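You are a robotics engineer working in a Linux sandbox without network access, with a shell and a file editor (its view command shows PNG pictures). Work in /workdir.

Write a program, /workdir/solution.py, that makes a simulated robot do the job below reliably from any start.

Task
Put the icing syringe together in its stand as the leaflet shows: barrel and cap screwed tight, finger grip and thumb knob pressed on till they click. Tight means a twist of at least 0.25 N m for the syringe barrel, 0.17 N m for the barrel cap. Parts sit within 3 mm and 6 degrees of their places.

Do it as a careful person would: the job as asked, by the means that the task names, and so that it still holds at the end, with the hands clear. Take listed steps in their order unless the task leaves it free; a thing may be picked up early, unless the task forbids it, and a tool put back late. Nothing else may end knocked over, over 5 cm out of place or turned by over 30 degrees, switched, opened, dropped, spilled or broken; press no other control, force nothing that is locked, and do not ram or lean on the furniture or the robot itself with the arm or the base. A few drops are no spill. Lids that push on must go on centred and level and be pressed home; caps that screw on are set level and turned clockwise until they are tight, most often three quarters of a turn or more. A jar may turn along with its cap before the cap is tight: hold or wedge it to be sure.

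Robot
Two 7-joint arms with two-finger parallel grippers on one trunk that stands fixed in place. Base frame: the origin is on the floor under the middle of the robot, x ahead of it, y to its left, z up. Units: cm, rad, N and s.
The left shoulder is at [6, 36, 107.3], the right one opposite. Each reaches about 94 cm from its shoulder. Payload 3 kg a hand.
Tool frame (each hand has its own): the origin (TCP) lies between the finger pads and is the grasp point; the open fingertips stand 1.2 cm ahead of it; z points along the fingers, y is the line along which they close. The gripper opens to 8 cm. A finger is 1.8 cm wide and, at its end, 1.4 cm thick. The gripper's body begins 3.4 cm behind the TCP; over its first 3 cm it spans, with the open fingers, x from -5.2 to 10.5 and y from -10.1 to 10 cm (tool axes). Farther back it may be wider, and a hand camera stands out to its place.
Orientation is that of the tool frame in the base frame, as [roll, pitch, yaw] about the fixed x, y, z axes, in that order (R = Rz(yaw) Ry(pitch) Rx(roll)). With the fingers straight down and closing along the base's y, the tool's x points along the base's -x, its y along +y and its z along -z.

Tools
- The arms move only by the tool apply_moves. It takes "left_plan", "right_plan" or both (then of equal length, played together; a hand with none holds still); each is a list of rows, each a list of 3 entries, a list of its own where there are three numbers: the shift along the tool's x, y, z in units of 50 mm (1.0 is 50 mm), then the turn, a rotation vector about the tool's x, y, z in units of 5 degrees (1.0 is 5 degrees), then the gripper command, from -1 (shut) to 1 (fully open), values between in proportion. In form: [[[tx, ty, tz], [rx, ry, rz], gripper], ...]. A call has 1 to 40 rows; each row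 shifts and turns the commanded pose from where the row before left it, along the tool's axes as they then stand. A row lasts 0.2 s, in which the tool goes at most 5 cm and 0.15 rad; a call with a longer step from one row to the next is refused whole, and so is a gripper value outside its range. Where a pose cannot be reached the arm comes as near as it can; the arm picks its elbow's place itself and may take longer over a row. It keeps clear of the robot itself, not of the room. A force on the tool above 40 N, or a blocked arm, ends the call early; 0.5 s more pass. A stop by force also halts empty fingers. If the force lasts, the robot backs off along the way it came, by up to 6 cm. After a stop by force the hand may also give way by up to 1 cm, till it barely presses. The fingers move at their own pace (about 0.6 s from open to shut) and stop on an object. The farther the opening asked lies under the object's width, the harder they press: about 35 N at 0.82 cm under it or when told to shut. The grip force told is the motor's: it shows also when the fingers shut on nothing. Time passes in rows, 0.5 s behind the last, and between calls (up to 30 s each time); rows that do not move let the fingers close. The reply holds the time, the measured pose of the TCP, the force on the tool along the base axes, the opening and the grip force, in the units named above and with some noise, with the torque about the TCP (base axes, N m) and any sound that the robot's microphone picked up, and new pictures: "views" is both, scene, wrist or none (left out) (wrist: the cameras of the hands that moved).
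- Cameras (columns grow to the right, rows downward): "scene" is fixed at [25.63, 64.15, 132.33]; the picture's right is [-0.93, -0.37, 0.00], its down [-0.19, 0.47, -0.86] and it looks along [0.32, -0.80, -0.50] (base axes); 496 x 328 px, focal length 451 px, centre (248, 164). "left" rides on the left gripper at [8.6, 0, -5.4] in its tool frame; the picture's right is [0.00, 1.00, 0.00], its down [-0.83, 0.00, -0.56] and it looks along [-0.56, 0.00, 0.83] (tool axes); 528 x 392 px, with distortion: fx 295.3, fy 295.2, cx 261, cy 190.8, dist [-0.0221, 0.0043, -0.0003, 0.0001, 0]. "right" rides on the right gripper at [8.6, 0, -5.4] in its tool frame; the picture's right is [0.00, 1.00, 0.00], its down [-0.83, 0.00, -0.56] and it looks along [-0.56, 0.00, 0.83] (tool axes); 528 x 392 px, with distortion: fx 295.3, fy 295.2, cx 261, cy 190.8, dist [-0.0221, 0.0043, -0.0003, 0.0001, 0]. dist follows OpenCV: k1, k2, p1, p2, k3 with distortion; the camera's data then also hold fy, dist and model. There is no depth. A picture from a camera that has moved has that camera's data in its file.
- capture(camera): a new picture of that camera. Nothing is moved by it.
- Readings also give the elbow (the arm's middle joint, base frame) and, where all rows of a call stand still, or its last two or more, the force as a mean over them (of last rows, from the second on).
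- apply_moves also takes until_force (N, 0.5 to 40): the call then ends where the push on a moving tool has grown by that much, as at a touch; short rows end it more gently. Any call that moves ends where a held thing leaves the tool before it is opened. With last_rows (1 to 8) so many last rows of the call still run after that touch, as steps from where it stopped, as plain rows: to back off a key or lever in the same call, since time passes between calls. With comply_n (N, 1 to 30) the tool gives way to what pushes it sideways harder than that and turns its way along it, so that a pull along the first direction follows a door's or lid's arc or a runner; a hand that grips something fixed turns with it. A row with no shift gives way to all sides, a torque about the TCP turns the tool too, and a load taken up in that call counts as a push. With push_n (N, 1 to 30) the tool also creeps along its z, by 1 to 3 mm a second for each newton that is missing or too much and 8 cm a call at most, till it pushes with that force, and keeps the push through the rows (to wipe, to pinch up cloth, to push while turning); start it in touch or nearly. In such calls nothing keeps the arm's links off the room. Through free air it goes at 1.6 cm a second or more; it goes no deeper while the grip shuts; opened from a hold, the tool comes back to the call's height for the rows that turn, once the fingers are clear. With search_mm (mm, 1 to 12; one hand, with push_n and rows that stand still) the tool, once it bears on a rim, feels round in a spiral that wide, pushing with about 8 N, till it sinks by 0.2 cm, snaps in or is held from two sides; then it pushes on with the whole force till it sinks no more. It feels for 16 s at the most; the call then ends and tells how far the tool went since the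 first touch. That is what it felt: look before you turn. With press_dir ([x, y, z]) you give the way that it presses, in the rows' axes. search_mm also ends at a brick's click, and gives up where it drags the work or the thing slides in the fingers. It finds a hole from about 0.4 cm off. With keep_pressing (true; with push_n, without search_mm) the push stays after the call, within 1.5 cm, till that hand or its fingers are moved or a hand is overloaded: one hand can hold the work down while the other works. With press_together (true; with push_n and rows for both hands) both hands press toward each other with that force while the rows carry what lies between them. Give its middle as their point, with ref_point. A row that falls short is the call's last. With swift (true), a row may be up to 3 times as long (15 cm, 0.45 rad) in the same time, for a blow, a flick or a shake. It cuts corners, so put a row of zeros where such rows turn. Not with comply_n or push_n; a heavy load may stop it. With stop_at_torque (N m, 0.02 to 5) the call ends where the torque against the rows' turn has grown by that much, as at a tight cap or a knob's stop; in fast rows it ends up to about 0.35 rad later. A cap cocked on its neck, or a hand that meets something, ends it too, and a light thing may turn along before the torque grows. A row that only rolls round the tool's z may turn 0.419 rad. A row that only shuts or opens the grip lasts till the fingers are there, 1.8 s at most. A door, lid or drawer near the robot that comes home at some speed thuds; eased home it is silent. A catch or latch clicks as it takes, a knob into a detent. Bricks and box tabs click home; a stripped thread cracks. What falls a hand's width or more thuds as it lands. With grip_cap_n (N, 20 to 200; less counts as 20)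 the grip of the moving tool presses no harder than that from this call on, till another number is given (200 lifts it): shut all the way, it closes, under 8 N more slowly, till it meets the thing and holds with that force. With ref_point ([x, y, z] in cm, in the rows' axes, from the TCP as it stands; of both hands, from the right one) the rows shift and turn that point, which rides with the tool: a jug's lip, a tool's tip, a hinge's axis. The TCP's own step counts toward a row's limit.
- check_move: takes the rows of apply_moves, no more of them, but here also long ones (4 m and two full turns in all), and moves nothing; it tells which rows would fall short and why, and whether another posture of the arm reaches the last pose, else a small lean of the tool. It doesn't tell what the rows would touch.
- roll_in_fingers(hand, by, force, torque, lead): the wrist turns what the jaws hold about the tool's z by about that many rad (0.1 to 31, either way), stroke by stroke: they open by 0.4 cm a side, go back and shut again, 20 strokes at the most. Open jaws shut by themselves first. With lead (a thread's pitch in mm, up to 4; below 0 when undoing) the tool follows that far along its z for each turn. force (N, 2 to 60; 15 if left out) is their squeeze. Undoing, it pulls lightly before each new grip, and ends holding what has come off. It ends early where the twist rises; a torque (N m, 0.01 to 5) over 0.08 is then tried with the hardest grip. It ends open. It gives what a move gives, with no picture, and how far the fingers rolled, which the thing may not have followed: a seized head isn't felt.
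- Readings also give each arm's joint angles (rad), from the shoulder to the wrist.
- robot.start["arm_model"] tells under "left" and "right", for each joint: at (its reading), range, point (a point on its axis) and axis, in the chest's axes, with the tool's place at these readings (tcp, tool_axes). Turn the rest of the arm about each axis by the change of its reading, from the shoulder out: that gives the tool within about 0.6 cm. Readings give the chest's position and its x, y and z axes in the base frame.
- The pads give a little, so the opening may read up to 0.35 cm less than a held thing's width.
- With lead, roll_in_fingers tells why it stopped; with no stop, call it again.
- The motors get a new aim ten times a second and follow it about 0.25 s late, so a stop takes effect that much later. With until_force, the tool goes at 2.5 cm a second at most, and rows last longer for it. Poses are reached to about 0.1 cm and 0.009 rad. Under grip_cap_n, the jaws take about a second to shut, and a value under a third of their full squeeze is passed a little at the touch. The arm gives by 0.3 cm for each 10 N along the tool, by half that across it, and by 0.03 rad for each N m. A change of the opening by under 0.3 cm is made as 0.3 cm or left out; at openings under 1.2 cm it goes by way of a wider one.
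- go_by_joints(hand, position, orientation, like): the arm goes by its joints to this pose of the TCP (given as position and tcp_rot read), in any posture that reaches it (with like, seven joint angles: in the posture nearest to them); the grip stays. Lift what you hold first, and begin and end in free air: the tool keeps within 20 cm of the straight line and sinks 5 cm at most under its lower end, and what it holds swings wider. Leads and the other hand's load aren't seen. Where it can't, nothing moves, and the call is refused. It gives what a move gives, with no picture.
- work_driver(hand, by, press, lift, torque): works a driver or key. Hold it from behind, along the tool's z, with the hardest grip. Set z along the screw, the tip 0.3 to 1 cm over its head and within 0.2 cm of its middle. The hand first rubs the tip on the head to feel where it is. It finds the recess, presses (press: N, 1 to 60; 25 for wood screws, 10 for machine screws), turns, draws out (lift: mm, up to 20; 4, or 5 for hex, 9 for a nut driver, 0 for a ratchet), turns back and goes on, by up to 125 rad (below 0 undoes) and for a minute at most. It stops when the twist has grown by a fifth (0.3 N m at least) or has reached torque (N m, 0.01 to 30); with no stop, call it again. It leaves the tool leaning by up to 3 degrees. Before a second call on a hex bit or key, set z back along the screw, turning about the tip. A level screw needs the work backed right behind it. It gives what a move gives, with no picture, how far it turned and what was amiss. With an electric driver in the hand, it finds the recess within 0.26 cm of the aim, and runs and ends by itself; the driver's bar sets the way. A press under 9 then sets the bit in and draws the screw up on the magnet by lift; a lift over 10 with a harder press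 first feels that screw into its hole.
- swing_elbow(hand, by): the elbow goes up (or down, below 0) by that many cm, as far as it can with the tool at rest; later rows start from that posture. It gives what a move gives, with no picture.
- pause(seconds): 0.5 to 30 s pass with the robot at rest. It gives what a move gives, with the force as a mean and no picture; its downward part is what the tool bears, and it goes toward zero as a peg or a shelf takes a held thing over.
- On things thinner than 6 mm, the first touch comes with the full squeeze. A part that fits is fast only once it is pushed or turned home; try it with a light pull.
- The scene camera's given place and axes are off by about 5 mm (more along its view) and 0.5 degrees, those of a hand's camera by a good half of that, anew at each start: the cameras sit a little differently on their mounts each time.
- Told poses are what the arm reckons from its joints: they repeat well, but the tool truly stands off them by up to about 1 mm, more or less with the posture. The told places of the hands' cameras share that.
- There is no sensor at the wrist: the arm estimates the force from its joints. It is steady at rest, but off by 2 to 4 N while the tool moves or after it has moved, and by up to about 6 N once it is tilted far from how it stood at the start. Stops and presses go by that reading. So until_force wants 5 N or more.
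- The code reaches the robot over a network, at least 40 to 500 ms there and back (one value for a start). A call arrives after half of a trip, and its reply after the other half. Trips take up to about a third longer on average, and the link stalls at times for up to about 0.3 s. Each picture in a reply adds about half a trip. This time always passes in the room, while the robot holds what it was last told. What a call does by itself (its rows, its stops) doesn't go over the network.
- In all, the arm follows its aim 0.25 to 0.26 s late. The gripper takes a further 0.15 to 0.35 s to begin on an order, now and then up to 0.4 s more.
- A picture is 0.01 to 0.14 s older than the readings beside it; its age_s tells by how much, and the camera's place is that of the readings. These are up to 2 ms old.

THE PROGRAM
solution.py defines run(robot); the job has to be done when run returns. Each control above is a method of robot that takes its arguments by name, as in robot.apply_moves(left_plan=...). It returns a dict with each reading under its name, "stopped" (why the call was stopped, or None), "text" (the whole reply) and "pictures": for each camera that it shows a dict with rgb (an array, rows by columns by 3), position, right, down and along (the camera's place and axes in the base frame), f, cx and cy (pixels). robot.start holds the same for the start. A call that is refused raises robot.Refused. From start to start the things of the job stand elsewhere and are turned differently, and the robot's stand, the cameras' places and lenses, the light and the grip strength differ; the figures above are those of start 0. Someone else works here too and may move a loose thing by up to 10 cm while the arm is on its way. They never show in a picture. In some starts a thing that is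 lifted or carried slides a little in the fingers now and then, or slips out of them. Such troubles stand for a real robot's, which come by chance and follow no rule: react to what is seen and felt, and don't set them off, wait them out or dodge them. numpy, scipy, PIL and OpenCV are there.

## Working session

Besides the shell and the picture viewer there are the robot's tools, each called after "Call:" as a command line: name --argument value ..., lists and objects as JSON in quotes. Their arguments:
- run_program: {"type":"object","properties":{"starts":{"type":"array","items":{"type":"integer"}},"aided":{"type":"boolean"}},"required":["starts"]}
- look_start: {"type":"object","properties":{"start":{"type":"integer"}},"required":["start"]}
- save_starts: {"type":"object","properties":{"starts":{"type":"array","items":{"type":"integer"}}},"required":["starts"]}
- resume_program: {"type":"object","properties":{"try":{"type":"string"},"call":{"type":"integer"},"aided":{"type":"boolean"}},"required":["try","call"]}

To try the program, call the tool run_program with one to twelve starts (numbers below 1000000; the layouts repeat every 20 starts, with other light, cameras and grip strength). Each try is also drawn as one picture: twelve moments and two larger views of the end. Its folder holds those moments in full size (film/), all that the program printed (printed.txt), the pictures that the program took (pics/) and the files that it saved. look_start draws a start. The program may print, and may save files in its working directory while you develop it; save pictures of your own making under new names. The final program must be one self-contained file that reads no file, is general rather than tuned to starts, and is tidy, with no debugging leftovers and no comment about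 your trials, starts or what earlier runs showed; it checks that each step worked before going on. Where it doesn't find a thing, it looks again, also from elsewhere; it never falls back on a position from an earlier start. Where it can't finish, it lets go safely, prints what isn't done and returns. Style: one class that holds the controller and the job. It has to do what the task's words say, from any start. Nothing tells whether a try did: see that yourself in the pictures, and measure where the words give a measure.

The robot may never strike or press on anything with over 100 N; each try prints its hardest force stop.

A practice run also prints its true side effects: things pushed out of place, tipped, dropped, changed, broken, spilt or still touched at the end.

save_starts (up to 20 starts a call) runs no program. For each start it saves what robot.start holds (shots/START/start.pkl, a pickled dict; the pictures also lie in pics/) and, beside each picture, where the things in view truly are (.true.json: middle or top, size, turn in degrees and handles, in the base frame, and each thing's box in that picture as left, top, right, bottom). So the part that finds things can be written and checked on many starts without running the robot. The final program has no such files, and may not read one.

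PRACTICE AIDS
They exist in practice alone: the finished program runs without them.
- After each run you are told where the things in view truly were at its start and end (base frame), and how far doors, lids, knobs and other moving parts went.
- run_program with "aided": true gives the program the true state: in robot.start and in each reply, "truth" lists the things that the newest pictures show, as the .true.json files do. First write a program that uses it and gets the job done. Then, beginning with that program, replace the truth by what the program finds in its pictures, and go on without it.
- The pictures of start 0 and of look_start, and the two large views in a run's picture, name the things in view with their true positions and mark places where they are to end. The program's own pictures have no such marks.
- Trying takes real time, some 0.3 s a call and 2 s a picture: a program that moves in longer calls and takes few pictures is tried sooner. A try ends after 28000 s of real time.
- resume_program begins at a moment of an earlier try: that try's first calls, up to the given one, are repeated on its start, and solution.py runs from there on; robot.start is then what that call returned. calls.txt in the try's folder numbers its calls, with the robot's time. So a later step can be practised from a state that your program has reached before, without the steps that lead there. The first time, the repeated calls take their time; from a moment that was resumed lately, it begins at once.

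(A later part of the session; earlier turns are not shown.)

```bash
cd /workdir && wc -l src/*.py && cat tools/build.sh && cat src/1_geometry.py && cat src/2_vision.py
```

```text
  169 src/1_geometry.py
  211 src/2_vision.py
  161 src/3_finding.py
  150 src/4_arm.py
  829 src/5_job.py
 1520 total
# sh tools/build.sh [dev]
cd /workdir; cat src/[1-9]_*.py > solution.py; if [ "$1" = dev ]; then cat dev/wrap.py $2 >> solution.py; fi; python -c "import ast;ast.parse(open('solution.py').read())"; wc -l solution.py
"""Puts the icing syringe together in its stand.

The hand cameras find the parts by colour and measure them by fitting shape models to their edges. Grasps and paths
are chosen against a height map of the table. Each step is checked by height, force, sound and picture, and is done
again where it failed. Units: cm, N, N m; angles in degrees unless they come from the robot.
"""
from itertools import product
from types import SimpleNamespace as Record

import cv2
import numpy as np
from scipy.spatial.transform import Rotation

cv2.setNumThreads(1)

TABLE = 74.0
X, Y, Z = np.eye(3)


# ---------------------------------------------------------------- frames

def unit(v):
    return v / np.maximum(np.linalg.norm(v, axis=-1, keepdims=True), 1e-9)


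def turn(axis, degrees):
    """Rotation matrix (or matrices) about a unit axis."""
    return Rotation.from_rotvec(np.multiply.outer(np.radians(degrees), axis)).as_matrix()


def exp(vector):
    return Rotation.from_rotvec(vector).as_matrix()


def log(matrix):
    return Rotation.from_matrix(matrix).as_rotvec()


def frame(position=(0, 0, 0), axes=np.eye(3)):
    """Pose matrix (or matrices) from a position and axes."""
    position, axes = np.asarray(position, float), np.asarray(axes)
    pose = np.tile(np.eye(4), np.broadcast_shapes(position.shape[:-1], axes.shape[:-2]) + (1, 1))
    pose[..., :3, :3], pose[..., :3, 3] = axes, position
    return pose


def apply(pose, points):
    return points @ pose[:3, :3].T + pose[:3, 3]


def square(columns):
    """The rotation matrix nearest to three rounded axes."""
    u, _, v = np.linalg.svd(np.array(columns, float).T)
    return u @ v


def angle(a, b):
    return np.degrees(np.arccos(np.clip(np.dot(unit(a), unit(b)), -1, 1)))


def heading(v):
    return np.degrees(np.arctan2(v[1], v[0]))


def wrap(degrees, period=360):
    return (degrees + period / 2) % period - period / 2


def aligned(pose, like, period):
    """The pose of a thing that looks the same after each period (0: after any turn), turned as near as can be to another."""
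    spin = heading(like[:3, 0] @ pose[:3, :3])
    return pose @ frame(axes=turn(Z, period * round(spin / period) if period else spin))


def ramp(value, low, high):
    return np.clip((value - low) / (high - low), 0, 1)


# ---------------------------------------------------------------- shapes
# A solid is a grid of vertices, closed both ways: a row for each corner of its profile, a column for each step round.

def lathe(profile, place=np.eye(4), steps=36):
    """Solid of revolution from (radius, height) corners; a third entry makes that corner a hexagon."""
    a = np.arange(steps) * 2 * np.pi / steps
    hexagon, circle = 1 / np.cos((a + np.pi / 6) % (np.pi / 3) - np.pi / 6), 2 / (1 + np.cos(np.pi / steps))
    radii = [max(r, 1e-3) * (hexagon if flats else circle) for r, _, *flats in profile]
    return apply(place, np.array([np.c_[r * np.cos(a), r * np.sin(a), np.full(steps, corner[1])]
                                  for r, corner in zip(radii, profile)]))


def prism(corners, x0, x1, pieces=1):
    """Solid with a cross-section of (y, z) corners, drawn out along x."""
    corners = np.array(corners, float)
    loop = np.concatenate([np.linspace(a, b, pieces, endpoint=False) for a, b in zip(corners, np.roll(corners, -1, 0))])
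    hub = loop.mean(0) + 1e-3 * (loop - loop.mean(0))
    rows = [(x0, hub)] + [(x, loop) for x in np.linspace(x0, x1, pieces + 1)] + [(x1, hub)]
    return np.array([np.c_[np.full(len(loop), x), section] for x, section in rows])


def block(x0, x1, y0, y1, z0, z1):
    return prism([(y0, z0), (y1, z0), (y1, z1), (y0, z1)], x0, x1)


def faces(solids):
    return np.concatenate([np.stack([v, np.roll(v, -1, 1), np.roll(v, (-1, -1), (0, 1)), np.roll(v, -1, 0)], 2)
                           .reshape(-1, 4, 3) for v in solids])


def skin(solids, gap):
    """Points on the surface, about gap apart."""
    points = []
    for a, b, c, d in faces(solids):
        s, t = (np.linspace(0, 1, int(max(np.linalg.norm(p), np.linalg.norm(q)) / gap) + 2)[:, None]
                for p, q in ((b - a, c - d), (d - a, c - b)))
        points.append(((a + s * (b - a))[:, None] * (1 - t) + (d + s * (c - d))[:, None] * t).reshape(-1, 3))
    points = np.concatenate(points)
    return points[np.unique(np.round(points / gap * 1.3).astype(int), axis=0, return_index=True)[1]]


def shape(solids, gap=0.45):
    """What the picture fit needs of a thing: faces, and points along its edges with the two normals there."""
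    starts, ends, normals = [], [], []
    for v in solids:
        right, up = np.roll(v, -1, 1), np.roll(v, -1, 0)
        normal = unit(np.cross(np.roll(right, -1, 0) - v, up - right))
        for end, beside in ((right, np.roll(normal, 1, 0)), (up, np.roll(normal, 1, 1))):
            edge = (np.linalg.norm(end - v, axis=-1) > 0.06) & ((normal * beside).sum(-1) < 0.9999)
            starts.append(v[edge]), ends.append(end[edge]), normals.append(np.stack([normal, beside], 2)[edge])
    starts, ends, normals = map(np.concatenate, (starts, ends, normals))
    count = np.ceil(np.linalg.norm(ends - starts, axis=1) / gap).astype(int)
    edge = np.repeat(np.arange(len(count)), count)
    along = ((ends - starts) / count[:, None])[edge]
    at = starts[edge] + along * (np.concatenate([np.arange(n) for n in count]) + 0.5)[:, None]
    surface = skin(solids, 0.225)
    middle = (surface.min(0) + surface.max(0)) / 2
    return Record(solids=solids, faces=faces(solids), at=at, along=along, normals=normals[edge],
                  sharp=normals[edge].prod(1).sum(1) < 0.87, skin=surface, middle=middle,
                  radius=np.linalg.norm(surface - middle, axis=1).max())


def hand_solids(opening):
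    """The hand in the tool frame: two fingers, body, box, camera, its stalk, and the wrist."""
    finger = np.array([(0, 1.2), (0, -0.6), (1.0, -2.2), (1.0, -3.4), (2.7, -3.4), (2.7, -2.2), (1.45, 0.0), (1.45, 1.2)])
    finger = finger + (opening / 2, 0)
    return [prism(finger, -0.95, 0.95), prism(finger[::-1] * (-1, 1), -0.95, 0.95),
            block(-2.2, 2.2, -10.2, 10.2, -15, -3.4), block(-5.3, -2.2, -1.7, 1.7, -8, -4.2),
            block(7.3, 10.8, -1.5, 1.5, -8.2, -4.4), block(2.2, 9, -1.5, 1.5, -11, -7),
            lathe([(0, -28), (6, -28), (6, -15), (4.6, -11), (0, -11)], steps=12)]


HEX = True
SOLIDS = {
    'stand': [lathe([(0, 0), (5.8, 0), (5.8, 0.85), (5.55, 1.15), (0, 1.15)]),
              lathe([(1.4, 5), (3.7, 5), (3.7, 6.5), (2.75, 6.5, HEX), (2.55, 6.3, HEX), (2.55, 5.6, HEX), (1.4, 5.6)])],
    'ring': [lathe([(1.05, 0), (2.5, 0, HEX), (2.5, 2.1, HEX), (2.2, 2.1), (2.05, 1.95), (2.05, 0.33), (1.05, 0.33)])],
    'nozzle': [lathe([(0, 0), (0.5, 0), (0.96, 3), (1.95, 3), (1.95, 3.2), (1.04, 3.2), (1.04, 5.65), (0.8, 5.65),
                      (0.8, 2.5), (0, 2.5)])],
    'seal': [lathe([(1.23, 0.02), (1.95, 0.02), (1.95, 0.58), (1.23, 0.58)])],
    'barrel': [lathe([(1.72, 0), (1.97, 0), (1.97, 1), (1.89, 1.3), (1.89, 8.7), (1.97, 9), (1.97, 10), (1.72, 10)])],
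    'plunger': [lathe([(0, 0), (1.6, 0), (1.6, 1.7), (0.5, 1.7), (0.5, 12.45), (0.35, 12.45), (0.35, 13.45), (0, 13.45)])],
    'cap': [lathe([(2.05, 0), (2.5, 0), (2.5, 1.58), (1, 1.58), (1, 2.75), (0.57, 2.75), (0.57, 1.2), (2.05, 1.2)])],
    'grip': [lathe([(1.04, 0), (1.5, 0), (1.5, 1.15), (1.04, 1.15)])] +
            [lathe([(1.03, -0.4), (1.31, -0.4), (1.31, 0.4), (1.03, 0.4)], frame((x, 0, 1.32), turn(X, 90)), 24)
             for x in (-2.62, 2.62)],
    'knob': [lathe([(0.37, 0), (1.4, 0), (1.4, 1.45), (0.7, 1.72), (0, 1.8), (0, 1), (0.37, 1)])],
    'rod': [lathe([(0, -3), (0.5, -3), (0.5, -1), (0.35, -1), (0.35, 0), (0, 0)])],
    'holder': [block(-6.5, 6.5, -3, 3, 0, 3.6), lathe([(1.2, 3.6), (1.25, 3.6), (1.25, 3.61), (1.2, 3.61)], frame((3.6, 0, 0)))],
    'leaflet': [prism([(-7.25, 0), (7.25, 0), (7.25, 28.7)], -21, 21, 10)],
}


# ---------------------------------------------------------------- pictures

AREA = np.array([(26.0, -52.0), (92.0, 78.0)])
CELL = 0.5
CELLS = np.stack(np.meshgrid(*(np.arange(a, b, CELL) for a, b in AREA.T), indexing='ij'), -1).astype(np.float32)


def table_cells(points):
    return tuple(((points[:, :2] - AREA[0]) / CELL).astype(int).clip(0, np.array(CELLS.shape[:2]) - 1).T)


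def make_view(picture, camera, opening, tool, held=()):
    """A picture with its camera, and with the faces of the fingers and of the solids that they hold, which screen part of it.
    camera.mount is the measured offset of the camera from its told place."""
    told = frame(picture['position'], square([picture['right'], picture['down'], picture['along']]))
    smooth = cv2.GaussianBlur(picture['rgb'], (0, 0), 0.7)
    grain = 1.5 + 2.5 * np.median(abs(np.diff(smooth[::2, :, 1].astype(np.float32), axis=1)).clip(0.5))
    return Record(rgb=picture['rgb'], smooth=smooth, grain=grain, camera=camera, told=told, pose=told @ camera.mount, tool=tool,
                  opening=opening, screen=apply(tool, faces([*hand_solids(opening)[:2], *held])), dist=picture['dist'],
                  focus=np.array([picture['f'], picture['fy']]), centre=np.array([picture['cx'], picture['cy']]))


def altered(record, **changes):
    return Record(**{**vars(record), **changes})


def from_tool(view):
    """The view as one of what the fingers hold, in the tool frame."""
    back = np.linalg.inv(view.tool)
    return altered(view, told=back @ view.told, pose=back @ view.pose, screen=faces(hand_solids(view.opening)[:2]))


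def project(view, points):
    local = (points - view.pose[:3, 3]) @ view.pose[:3, :3]
    depth = np.maximum(local[..., 2], 1e-2)
    x, y = local[..., 0] / depth, local[..., 1] / depth
    r = np.minimum(x * x + y * y, 2)
    k1, k2, p1, p2, k3 = view.dist
    gain = 1 + r * (k1 + r * (k2 + r * k3))
    pixels = np.stack([x * gain + 2 * p1 * x * y + p2 * (r + 2 * x * x), y * gain + p1 * (r + 2 * y * y) + 2 * p2 * x * y], -1)
    return np.clip(pixels * view.focus + view.centre, -5000, 5000)


def sample(image, pixels, method=cv2.INTER_LINEAR):
    """Image values at a table of pixels; zero outside the image."""
    return cv2.remap(image, pixels.astype(np.float32), None, method)


def chroma(view):
    """Logarithms of red over green, of green over blue, and of the brightness."""
    red, green, blue = np.moveaxis(np.log(cv2.GaussianBlur(view.rgb.astype(np.float32), (0, 0), 0.9) + 4), -1, 0)
    return np.dstack([red - green, green - blue, np.maximum(red, green)])


def wood_chroma(views):
    """The table's colour as one camera shows it: the middle of the orange pixels."""
    pixels = np.concatenate([chroma(v)[:260:3, 120:400:3].reshape(-1, 3) for v in views])
    orange = pixels[(pixels[:, 1] > 0.6 * pixels[:, 0]) & (pixels[:, 2] > np.percentile(pixels[:, 2], 30))]
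    return np.median(orange[orange[:, 1] > 0.7 * np.percentile(orange[:, 1], 80)], 0)


def colour_map(view, colour):
    """How far each pixel has a colour, from 0 to 1, judged against the table's wood."""
    redder, yellower, brighter = np.moveaxis(chroma(view) - view.camera.wood, -1, 0)
    red, blue, lit = ramp(redder, 0.12, 0.28), ramp(-redder, 0.42, 0.55), ramp(brighter, -1.6, -1.1)
    other = ramp(-yellower, 0.09, 0.22)
    return {'red': red * ramp(redder - yellower, 0.3, 0.55), 'blue': blue, 'pale': other * (1 - red) * (1 - blue) * lit,
            'wood': (1 - other) * (1 - ramp(redder - yellower, 0.3, 0.55)) * lit}[colour].astype(np.float32)


def open_pixels(view, things):
    """1 where neither the hand nor one of these things is in the way."""
    mask = np.ones(view.rgb.shape[:2], np.uint8)
    for quads in [view.screen] + [apply(t.pose, t.shape.faces) for t in things]:
        ahead = ((quads - view.pose[:3, 3]) @ view.pose[:3, 2] > 1).all(1)
        for corners in project(view, quads[ahead]).round().astype(np.int32):
            cv2.fillConvexPoly(mask, corners, 0)
    return cv2.erode(mask, np.ones((5, 5))).astype(np.float32)


def colour_layers(views, colour, things):
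    """A function of the height over the table: for each cell, how far the views show the colour there, and how many see it."""
    masks = [open_pixels(v, things) for v in views]
    images, layers = [np.dstack([colour_map(v, colour) * m, m]) for v, m in zip(views, masks)], {}

    def layer(height):
        if height not in layers:
            points = np.dstack([CELLS, np.full(CELLS.shape[:2], TABLE + height, np.float32)])
            total = sum(sample(image, project(v, points)) for v, image in zip(views, images))
            layers[height] = total[..., 0] / np.maximum(total[..., 1], 0.5), total[..., 1]
        return layers[height]
    return layer


def colour_match(layer, points, ground):
    """For each cell: how well a thing made of these points, standing there, fills its colour and leaves its surround free."""
    cells = np.round(points[:, :2] / CELL).astype(int)
    reach = abs(cells).max() + 4
    footprint = np.zeros((2 * reach + 1,) * 2, np.uint8)
    footprint[tuple((cells + reach).T)] = 1
    surround = (cv2.dilate(footprint, np.ones((3, 3)), iterations=3) - cv2.dilate(footprint, np.ones((3, 3)))).astype(np.float32)
    step = CELL * np.ceil(np.ptp(points[:, 2]) / 5)
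    heights, filled, seen = np.round(points[:, 2] / step) * step, 0, 0
    for height in np.unique(heights):
        kernel = np.zeros_like(surround)
        np.add.at(kernel, tuple((cells[heights == height] + reach).T), 1 / len(points))
        share, count = layer(height)
        filled = filled + cv2.filter2D(share, -1, kernel, borderType=cv2.BORDER_CONSTANT)
        seen = seen + cv2.filter2D(np.minimum(count, 1), -1, kernel, borderType=cv2.BORDER_CONSTANT)
    return filled / np.maximum(seen, 0.7) - 0.85 * cv2.filter2D(layer(ground)[0], -1, surround / surround.sum())


def hidden(points, eye, quads):
    """Which points lie behind one of these faces."""
    corners = (quads - eye).astype(np.float32)
    normals = unit(np.cross(corners[:, 2] - corners[:, 0], corners[:, 3] - corners[:, 1]))
    depth = (normals * corners[:, 0]).sum(1)
    corners, normals, depth = corners[depth < 0], normals[depth < 0], depth[depth < 0]
    rays = (points - eye).astype(np.float32).T
    sides = np.cross(corners, np.roll(corners, -1, 1)).reshape(-1, 3)
    within = (sides @ rays <= 0).reshape(len(corners), 4, -1).all(1)
    return (within & (normals @ rays < depth[:, None] - 0.06)).any(0)


def in_sight(points, view, others):
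    """Which points lie in the picture, and behind neither the hand nor one of the other things."""
    eye, pixels, blocking = view.pose[:3, 3], project(view, points), [view.screen]
    inside = ((pixels > 6) & (pixels < np.array(view.rgb.shape[1::-1]) - 7)).all(1)
    if inside.any():
        for other in others:
            middle = apply(other.pose, other.shape.middle) - eye
            if np.linalg.norm(np.cross(unit(points[inside] - eye), middle), axis=1).min() < other.shape.radius:
                blocking.append(apply(other.pose, other.shape.faces))
        inside[inside] = ~hidden(points[inside], eye, np.concatenate(blocking))
    return inside


def outline(thing, view, others):
    """The edge points of a thing that a view should show, and what share of its edges that is."""
    eye, model = view.pose[:3, 3], thing.shape
    front = np.einsum('ikj,ij->ik', model.normals, apply(np.linalg.inv(thing.pose), eye) - model.at) > 0
    index = np.flatnonzero((front[:, 0] != front[:, 1]) | (model.sharp & front[:, 0]))
    index = index[~hidden(apply(thing.pose, model.at[index]), eye, apply(thing.pose, model.faces))]
    shown = in_sight(apply(thing.pose, model.at[index]), view, [other for other in others if other is not thing])
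    return index[shown], shown.sum() / max(len(index), 1)


def edge_offsets(thing, view, index, spread):
    """For edge points of the model: how far the picture's edge lies off (px), how sure that is, the length that each
    point stands for, and how the offset changes as the point shifts."""
    points = apply(thing.pose, thing.shape.at[index])
    pixels = project(view, points)
    slope = np.stack([project(view, points + 0.01 * axis) - pixels for axis in (X, Y, Z)], -1) / 0.01
    tangent = np.einsum('nij,nj->ni', slope, thing.shape.along[index] @ thing.pose[:3, :3].T)
    length, tangent = np.minimum(np.linalg.norm(tangent, axis=1) / 4, 1), unit(tangent)
    normal, steps = tangent[:, ::-1] * (1, -1), np.arange(-np.ceil(2 * spread + 1.5), 2 * spread + 1.6, 0.5)
    line = pixels[:, None] + normal[:, None] * steps[:, None]
    profile = sum(sample(view.smooth, line + side * tangent[:, None], cv2.INTER_CUBIC).astype(np.float32)
                  for side in (-1.5, -0.5, 0.5, 1.5)) / 4
    change = profile[:, 2:] - profile[:, :-2]
    strength = np.sqrt((change ** 2).sum(-1) + 4 * ((change - change.mean(-1, keepdims=True)) ** 2).sum(-1))
    before, here, after = strength[:, :-2], strength[:, 1:-1], strength[:, 2:]
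    offsets = steps[2:-2] + 0.25 * np.clip((after - before) / np.maximum(2 * here - before - after, 1e-3), -1, 1)
    weights = (here >= before) * (here > after) * here ** 2 / (here ** 2 + (3 * view.grain) ** 2)
    weights = weights * np.exp(-offsets ** 2 / (2 * spread ** 2))
    total = weights.sum(1)
    return ((weights * offsets).sum(1) / np.maximum(total, 1e-9), weights.max(1), length,
            np.einsum('ni,nij->nj', normal, slope))


def fit(things, views, others=(), spreads=(4, 3, 2, 1.5, 1, 0.8), cameras=()):
    """Moves the things, and the mounts of these cameras, till the models' edges lie on those in the pictures.

    thing.slack tells how far each shift (cm) and turn (degrees) may be off. Afterwards thing.match is
    the share of its edges that the pictures bear out, and thing.shown the share that they show at best."""
    slack = np.concatenate([t.slack for t in things] + [(0.3, 0.3, 0.3, 0.4, 0.4, 0.4)] * len(cameras)).reshape(-1, 6)
    prior = 1 / (slack * ((1,) * 3 + (np.pi / 180,) * 3)).ravel() ** 2
    moved, outlines = np.zeros(len(prior)), {}
    for round_, spread in enumerate((*spreads, None)):
        if round_ in (0, 3):
            outlines = {(i, j): outline(t, v, (*things, *others)) for (i, t), (j, v) in product(enumerate(things), enumerate(views))}
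        normal, pull, borne = np.diag(prior), -prior * moved, np.zeros((len(things), 2))
        for (i, j), (index, _) in outlines.items():
            if len(index) < 4:
                continue
            thing, view = things[i], views[j]
            offset, sure, length, slope = edge_offsets(thing, view, index, spread or 1.0)
            borne[i] += sure @ length, length.sum()
            points, rows = apply(thing.pose, thing.shape.at[index]), np.zeros((len(index), len(slack), 6))
            rows[:, i] = np.c_[slope, np.cross(points - apply(thing.pose, thing.shape.middle), slope)]
            for k, camera in enumerate(cameras, len(things)):
                if camera is view.camera:
                    rows[:, k] = -np.c_[slope @ view.pose[:3, :3], np.cross(points - view.pose[:3, 3], slope) @ view.pose[:3, :3]]
            rows, weight = rows.reshape(len(index), -1), length * sure / (sure + 0.2) / (spread or 1.0) ** 2
            normal, pull = normal + rows.T @ (rows * weight[:, None]), pull + rows.T @ (weight * offset)
        if spread is None:
            break
        step = np.linalg.solve(normal, pull)
        moved, step = moved + step, step.reshape(-1, 6)
        for thing, change in zip(things, step):
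            middle = apply(thing.pose, thing.shape.middle)
            thing.pose = frame(middle + change[:3], exp(change[3:])) @ frame(-middle) @ thing.pose
        for camera, change in zip(cameras, step[len(things):]):
            camera.mount = camera.mount @ frame(change[:3], exp(change[3:]))
        for view in views:
            view.pose = view.told @ view.camera.mount
    for i, thing in enumerate(things):
        thing.match = borne[i, 0] / max(borne[i, 1], 10)
        thing.shown = max(outlines[i, j][1] for j in range(len(views)))
```

```bash
cd /workdir && cat src/3_finding.py
```

```text
# ---------------------------------------------------------------- finding things

SCALE_LINES = 2.5 + 1.1 * np.arange(6)
SHAPES = {name: shape(solids, 1.2 if name == 'leaflet' else 0.45) for name, solids in SOLIDS.items()}
# For each thing: its colour, the turn after which it looks the same, and the tilts at which it can rest.
LOOKS = {
    'stand': ('pale', 60, (0,)), 'ring': ('red', 60, (0, 180, 90)), 'cap': ('red', 0, (0, 180, 142, 90)),
    'knob': ('red', 0, (0, 180, 90)), 'seal': ('blue', 0, (0,)), 'barrel': ('pale', 0, (90, 0)),
    'plunger': ('pale', 0, (0, 95)), 'grip': ('pale', 180, (0, 82)), 'nozzle': ('pale', 0, (0, 64, 110, 180)),
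}
# In the fingers the clear barrel is near enough for its scale lines to show.
HELD_SHAPES = {**SHAPES, 'barrel': shape(SOLIDS['barrel'] + [
    lathe([(1.8, z - 0.04), (1.91, z - 0.04), (1.91, z + 0.04), (1.8, z + 0.04)]) for z in SCALE_LINES])}
RESTING = (1, 1, 0.05, 0.05, 0.05, 20)
TUMBLED = (1, 1, 0.3, 6, 6, 20)
HOLDER_PEG, PEG_HEIGHT = 3.6, 4.1


def make_thing(name, pose, slack=RESTING, model=None):
    return Record(name=name, shape=model or SHAPES[name], pose=pose, slack=slack, match=1, shown=0)


def middle_of(thing):
    return apply(thing.pose, thing.shape.middle)


def difference(thing, pose):
    """How far a thing's middle has shifted from where it is in this pose, and by how many degrees it has turned."""
    swing = np.linalg.norm(log(pose[:3, :3].T @ thing.pose[:3, :3]))
    return middle_of(thing) - apply(pose, thing.shape.middle), np.degrees(swing)


def pinned(thing):
    """A thing that stands on one of its ends, set exactly on the table and held there in a fit."""
    axis = thing.pose[:3, 2]
    axes = exp(np.cross(axis, np.sign(axis[2]) * Z)) @ thing.pose[:3, :3]
    pose = frame((*thing.pose[:2, 3], TABLE - (thing.shape.skin @ axes[2]).min()), axes)
    return altered(thing, pose=pose, slack=(1, 1, 0.001, 0.001, 0.001, 20))


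def peaks(score, count, apart):
    """Cells of the highest scores, at least apart (cm) from each other."""
    score = score.copy()
    for _ in range(count):
        cell = np.unravel_index(score.argmax(), score.shape)
        yield cell
        score[np.linalg.norm(CELLS - CELLS[cell], axis=-1) < apart] = -9


def best_of(scores):
    scores = np.array(scores)
    return scores.max(0), scores.argmax(0)


def best_guess(guesses, views, known):
    """Fits the likelier guesses to the views and returns the best; its score runs from 0 to 1."""
    for count, spreads in ((24, (4, 2.5)), (4, (3, 2, 1.5, 1, 0.8))):
        guesses = sorted(guesses, key=lambda guess: -guess.weight * guess.match)[:count]
        for guess in guesses:
            fit([guess], views, known, spreads)
            guess.score = guess.match * guess.weight * ramp(guess.shown, 0.1, 0.5)
    return max(guesses, key=lambda guess: guess.score, default=None)


def search_table(name, views, known, table, grounds, model):
    """The likeliest place of a thing on the table, apart from the known things."""
    colour, period, rests = LOOKS[name]
    layer, guesses = colour_layers(views, colour, known), []
    for ground, tilt in product(grounds, rests):
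        upright = tilt % 180 == 0
        for yaws in [range(0, period or 1, 15)] if upright else np.arange(0, 360, 15).reshape(4, -1):
            poses = []
            for yaw in yaws:
                axes = turn(Z, yaw) @ turn(X, tilt) @ turn(Z, 30 * (period == 60))
                poses.append(frame((*(-axes @ model.middle)[:2], ground - (model.skin @ axes[2]).min()), axes))
            fill, which = best_of([colour_match(layer, apply(pose, model.skin[::3]), ground) for pose in poses])
            fill[~table] = 0
            for cell, spin in product(peaks(fill, 5 if upright else 2, 3), (0, 20, 40) if period == 60 and upright else (0,)):
                if fill[cell] > max(0.2, 0.5 * fill.max()):
                    pose = frame((*CELLS[cell], TABLE)) @ poses[which[cell]] @ frame(axes=turn(Z, spin))
                    guess = make_thing(name, pose, RESTING if tilt % 90 == 0 else TUMBLED, model)
                    guess.weight = np.sqrt(fill[cell]) * (1 if tilt == rests[0] else 0.9)
                    guesses.append(guess)
    return best_guess(guesses, views, known)


def search_stand(name, views, known, seat, reach):
    """The likeliest pose of a part that is on the stand: in its seat, or caught up to reach above it, maybe askew."""
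    colour, period, _ = LOOKS[name]
    images, model, guesses = [colour_map(view, colour) for view in views], SHAPES[name], []
    leans = [np.eye(3)] + [turn(turn(Z, yaw)[0], tilt) for tilt in (12, 28) for yaw in range(0, 360, 60)]
    for lift, lean, spin in product(np.arange(0, reach, 0.5), leans, range(0, period or 1, 20)):
        pose = seat @ frame(model.middle + lift * Z, lean @ turn(Z, spin)) @ frame(-model.middle)
        guesses.append(make_thing(name, pose, TUMBLED))
    for guess in guesses:
        points = apply(guess.pose, model.skin[::len(model.skin) // 60])
        shares = np.concatenate([sample(image, project(view, points)[None])[0][in_sight(points, view, known)]
                                 for view, image in zip(views, images)])
        guess.weight = 0.9 * np.sqrt(shares.sum() / max(len(shares), 8))
        fit([guess], views, known, ())
    return best_guess(guesses, views, known)


def wood_cells(views, height=0):
    """For each cell: whether one of the views shows bare wood through it at this height, and whether any shows it at all."""
    layers = [colour_layers([view], 'wood', ())(height) for view in views]
    return np.max([share for share, _ in layers], 0), np.max([count for _, count in layers], 0) > 0.9


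def table_top(wood):
    """The cells of the table: the hull of the largest stretch of wood."""
    _, labels, sizes, _ = cv2.connectedComponentsWithStats(cv2.erode((wood > 0.7).astype(np.uint8), np.ones((3, 3))))
    stretch = (labels == 1 + sizes[1:, cv2.CC_STAT_AREA].argmax()).astype(np.uint8)
    return cv2.fillConvexPoly(stretch, cv2.convexHull(cv2.findNonZero(stretch)), 1) > 0


def find_leaflets(views, wood, seen):
    """The leaflets that stand in a row at the back of the table: no wood under them, wood in front and at their ends."""
    offsets = np.stack(np.meshgrid(*[np.arange(-52, 53) * CELL] * 2, indexing='ij'), -1)
    yaws, scores = np.arange(-114, -65, 2), []
    for yaw in yaws:
        along, back = np.moveaxis(offsets @ turn(Z, yaw)[:2, :2], -1, 0)
        inside = ((abs(along) < 20.8) & (back > -7) & (back < 5)).astype(np.float32)
        border = (abs(along) < 24) & (back > -9.25) & ((back < -5.25) | (abs(along) > 18) & (back < 0))
        scores.append(cv2.filter2D(((2 * wood - 1) * seen).astype(np.float32), -1, border * (1 - 2 * inside), borderType=0) / border.sum()
                      - cv2.filter2D(wood, -1, inside, borderType=0) / border.sum())
    score, which = best_of(scores)
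    score[abs(CELLS[..., 0] - CELLS[next(peaks(score, 1, 0))][0]) > 8] = 0
    leaflets = [make_thing('leaflet', frame((*CELLS[cell], TABLE), turn(Z, yaws[which[cell]])), (0.5, 0.5, 0.02, 0.1, 0.1, 2))
                for cell in peaks(score, 2, 42) if score[cell] > 0.1]
    if leaflets:
        outlines = [altered(v, smooth=np.dstack([200 * colour_map(v, 'wood')] * 3).astype(np.uint8), grain=15) for v in views]
        fit(leaflets, outlines, spreads=(8, 6, 4, 3, 2, 1.5, 1))
    return leaflets


def find_holder(seal, views, known):
    """The wooden block on whose peg the seal lies."""
    best = None
    for yaw in range(0, 360, 10):
        holder = make_thing('holder', frame((*seal.pose[:2, 3], TABLE), turn(Z, yaw)) @ frame((HOLDER_PEG, 0, 0)), (0.3, 0.3, 0.04, 0.3, 0.3, 5))
        fit([holder], views, known, (3, 1.5))
        if best is None or holder.match > best.match:
            best = holder
    return best


def barrel_upside(barrel, views, known):
    """Above 0 where the barrel's model has its top at the right end: the red scale lies nearer to the top."""
    heights, vote = np.arange(1.4, 8.61, 0.05), 0
    lines = np.cos(2 * np.pi * (heights - SCALE_LINES[0]) / 1.1) * (abs(heights - SCALE_LINES.mean()) < 3.3)
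    for view in views:
        eye, (redness, clear) = apply(np.linalg.inv(barrel.pose), view.pose[:3, 3]), (chroma(view)[..., 0], open_pixels(view, known))
        around = np.radians(heading(eye) + np.arange(-40, 41, 5))[:, None]
        pixels = project(view, apply(barrel.pose, np.stack(np.broadcast_arrays(1.9 * np.cos(around), 1.9 * np.sin(around), heights), -1)))
        if sample(clear, pixels).mean() > 0.95:
            profile = sample(redness, pixels).mean(0)
            vote += (profile - cv2.blur(profile[None], (22, 1))[0]) @ (lines - lines[::-1])
    return vote
```

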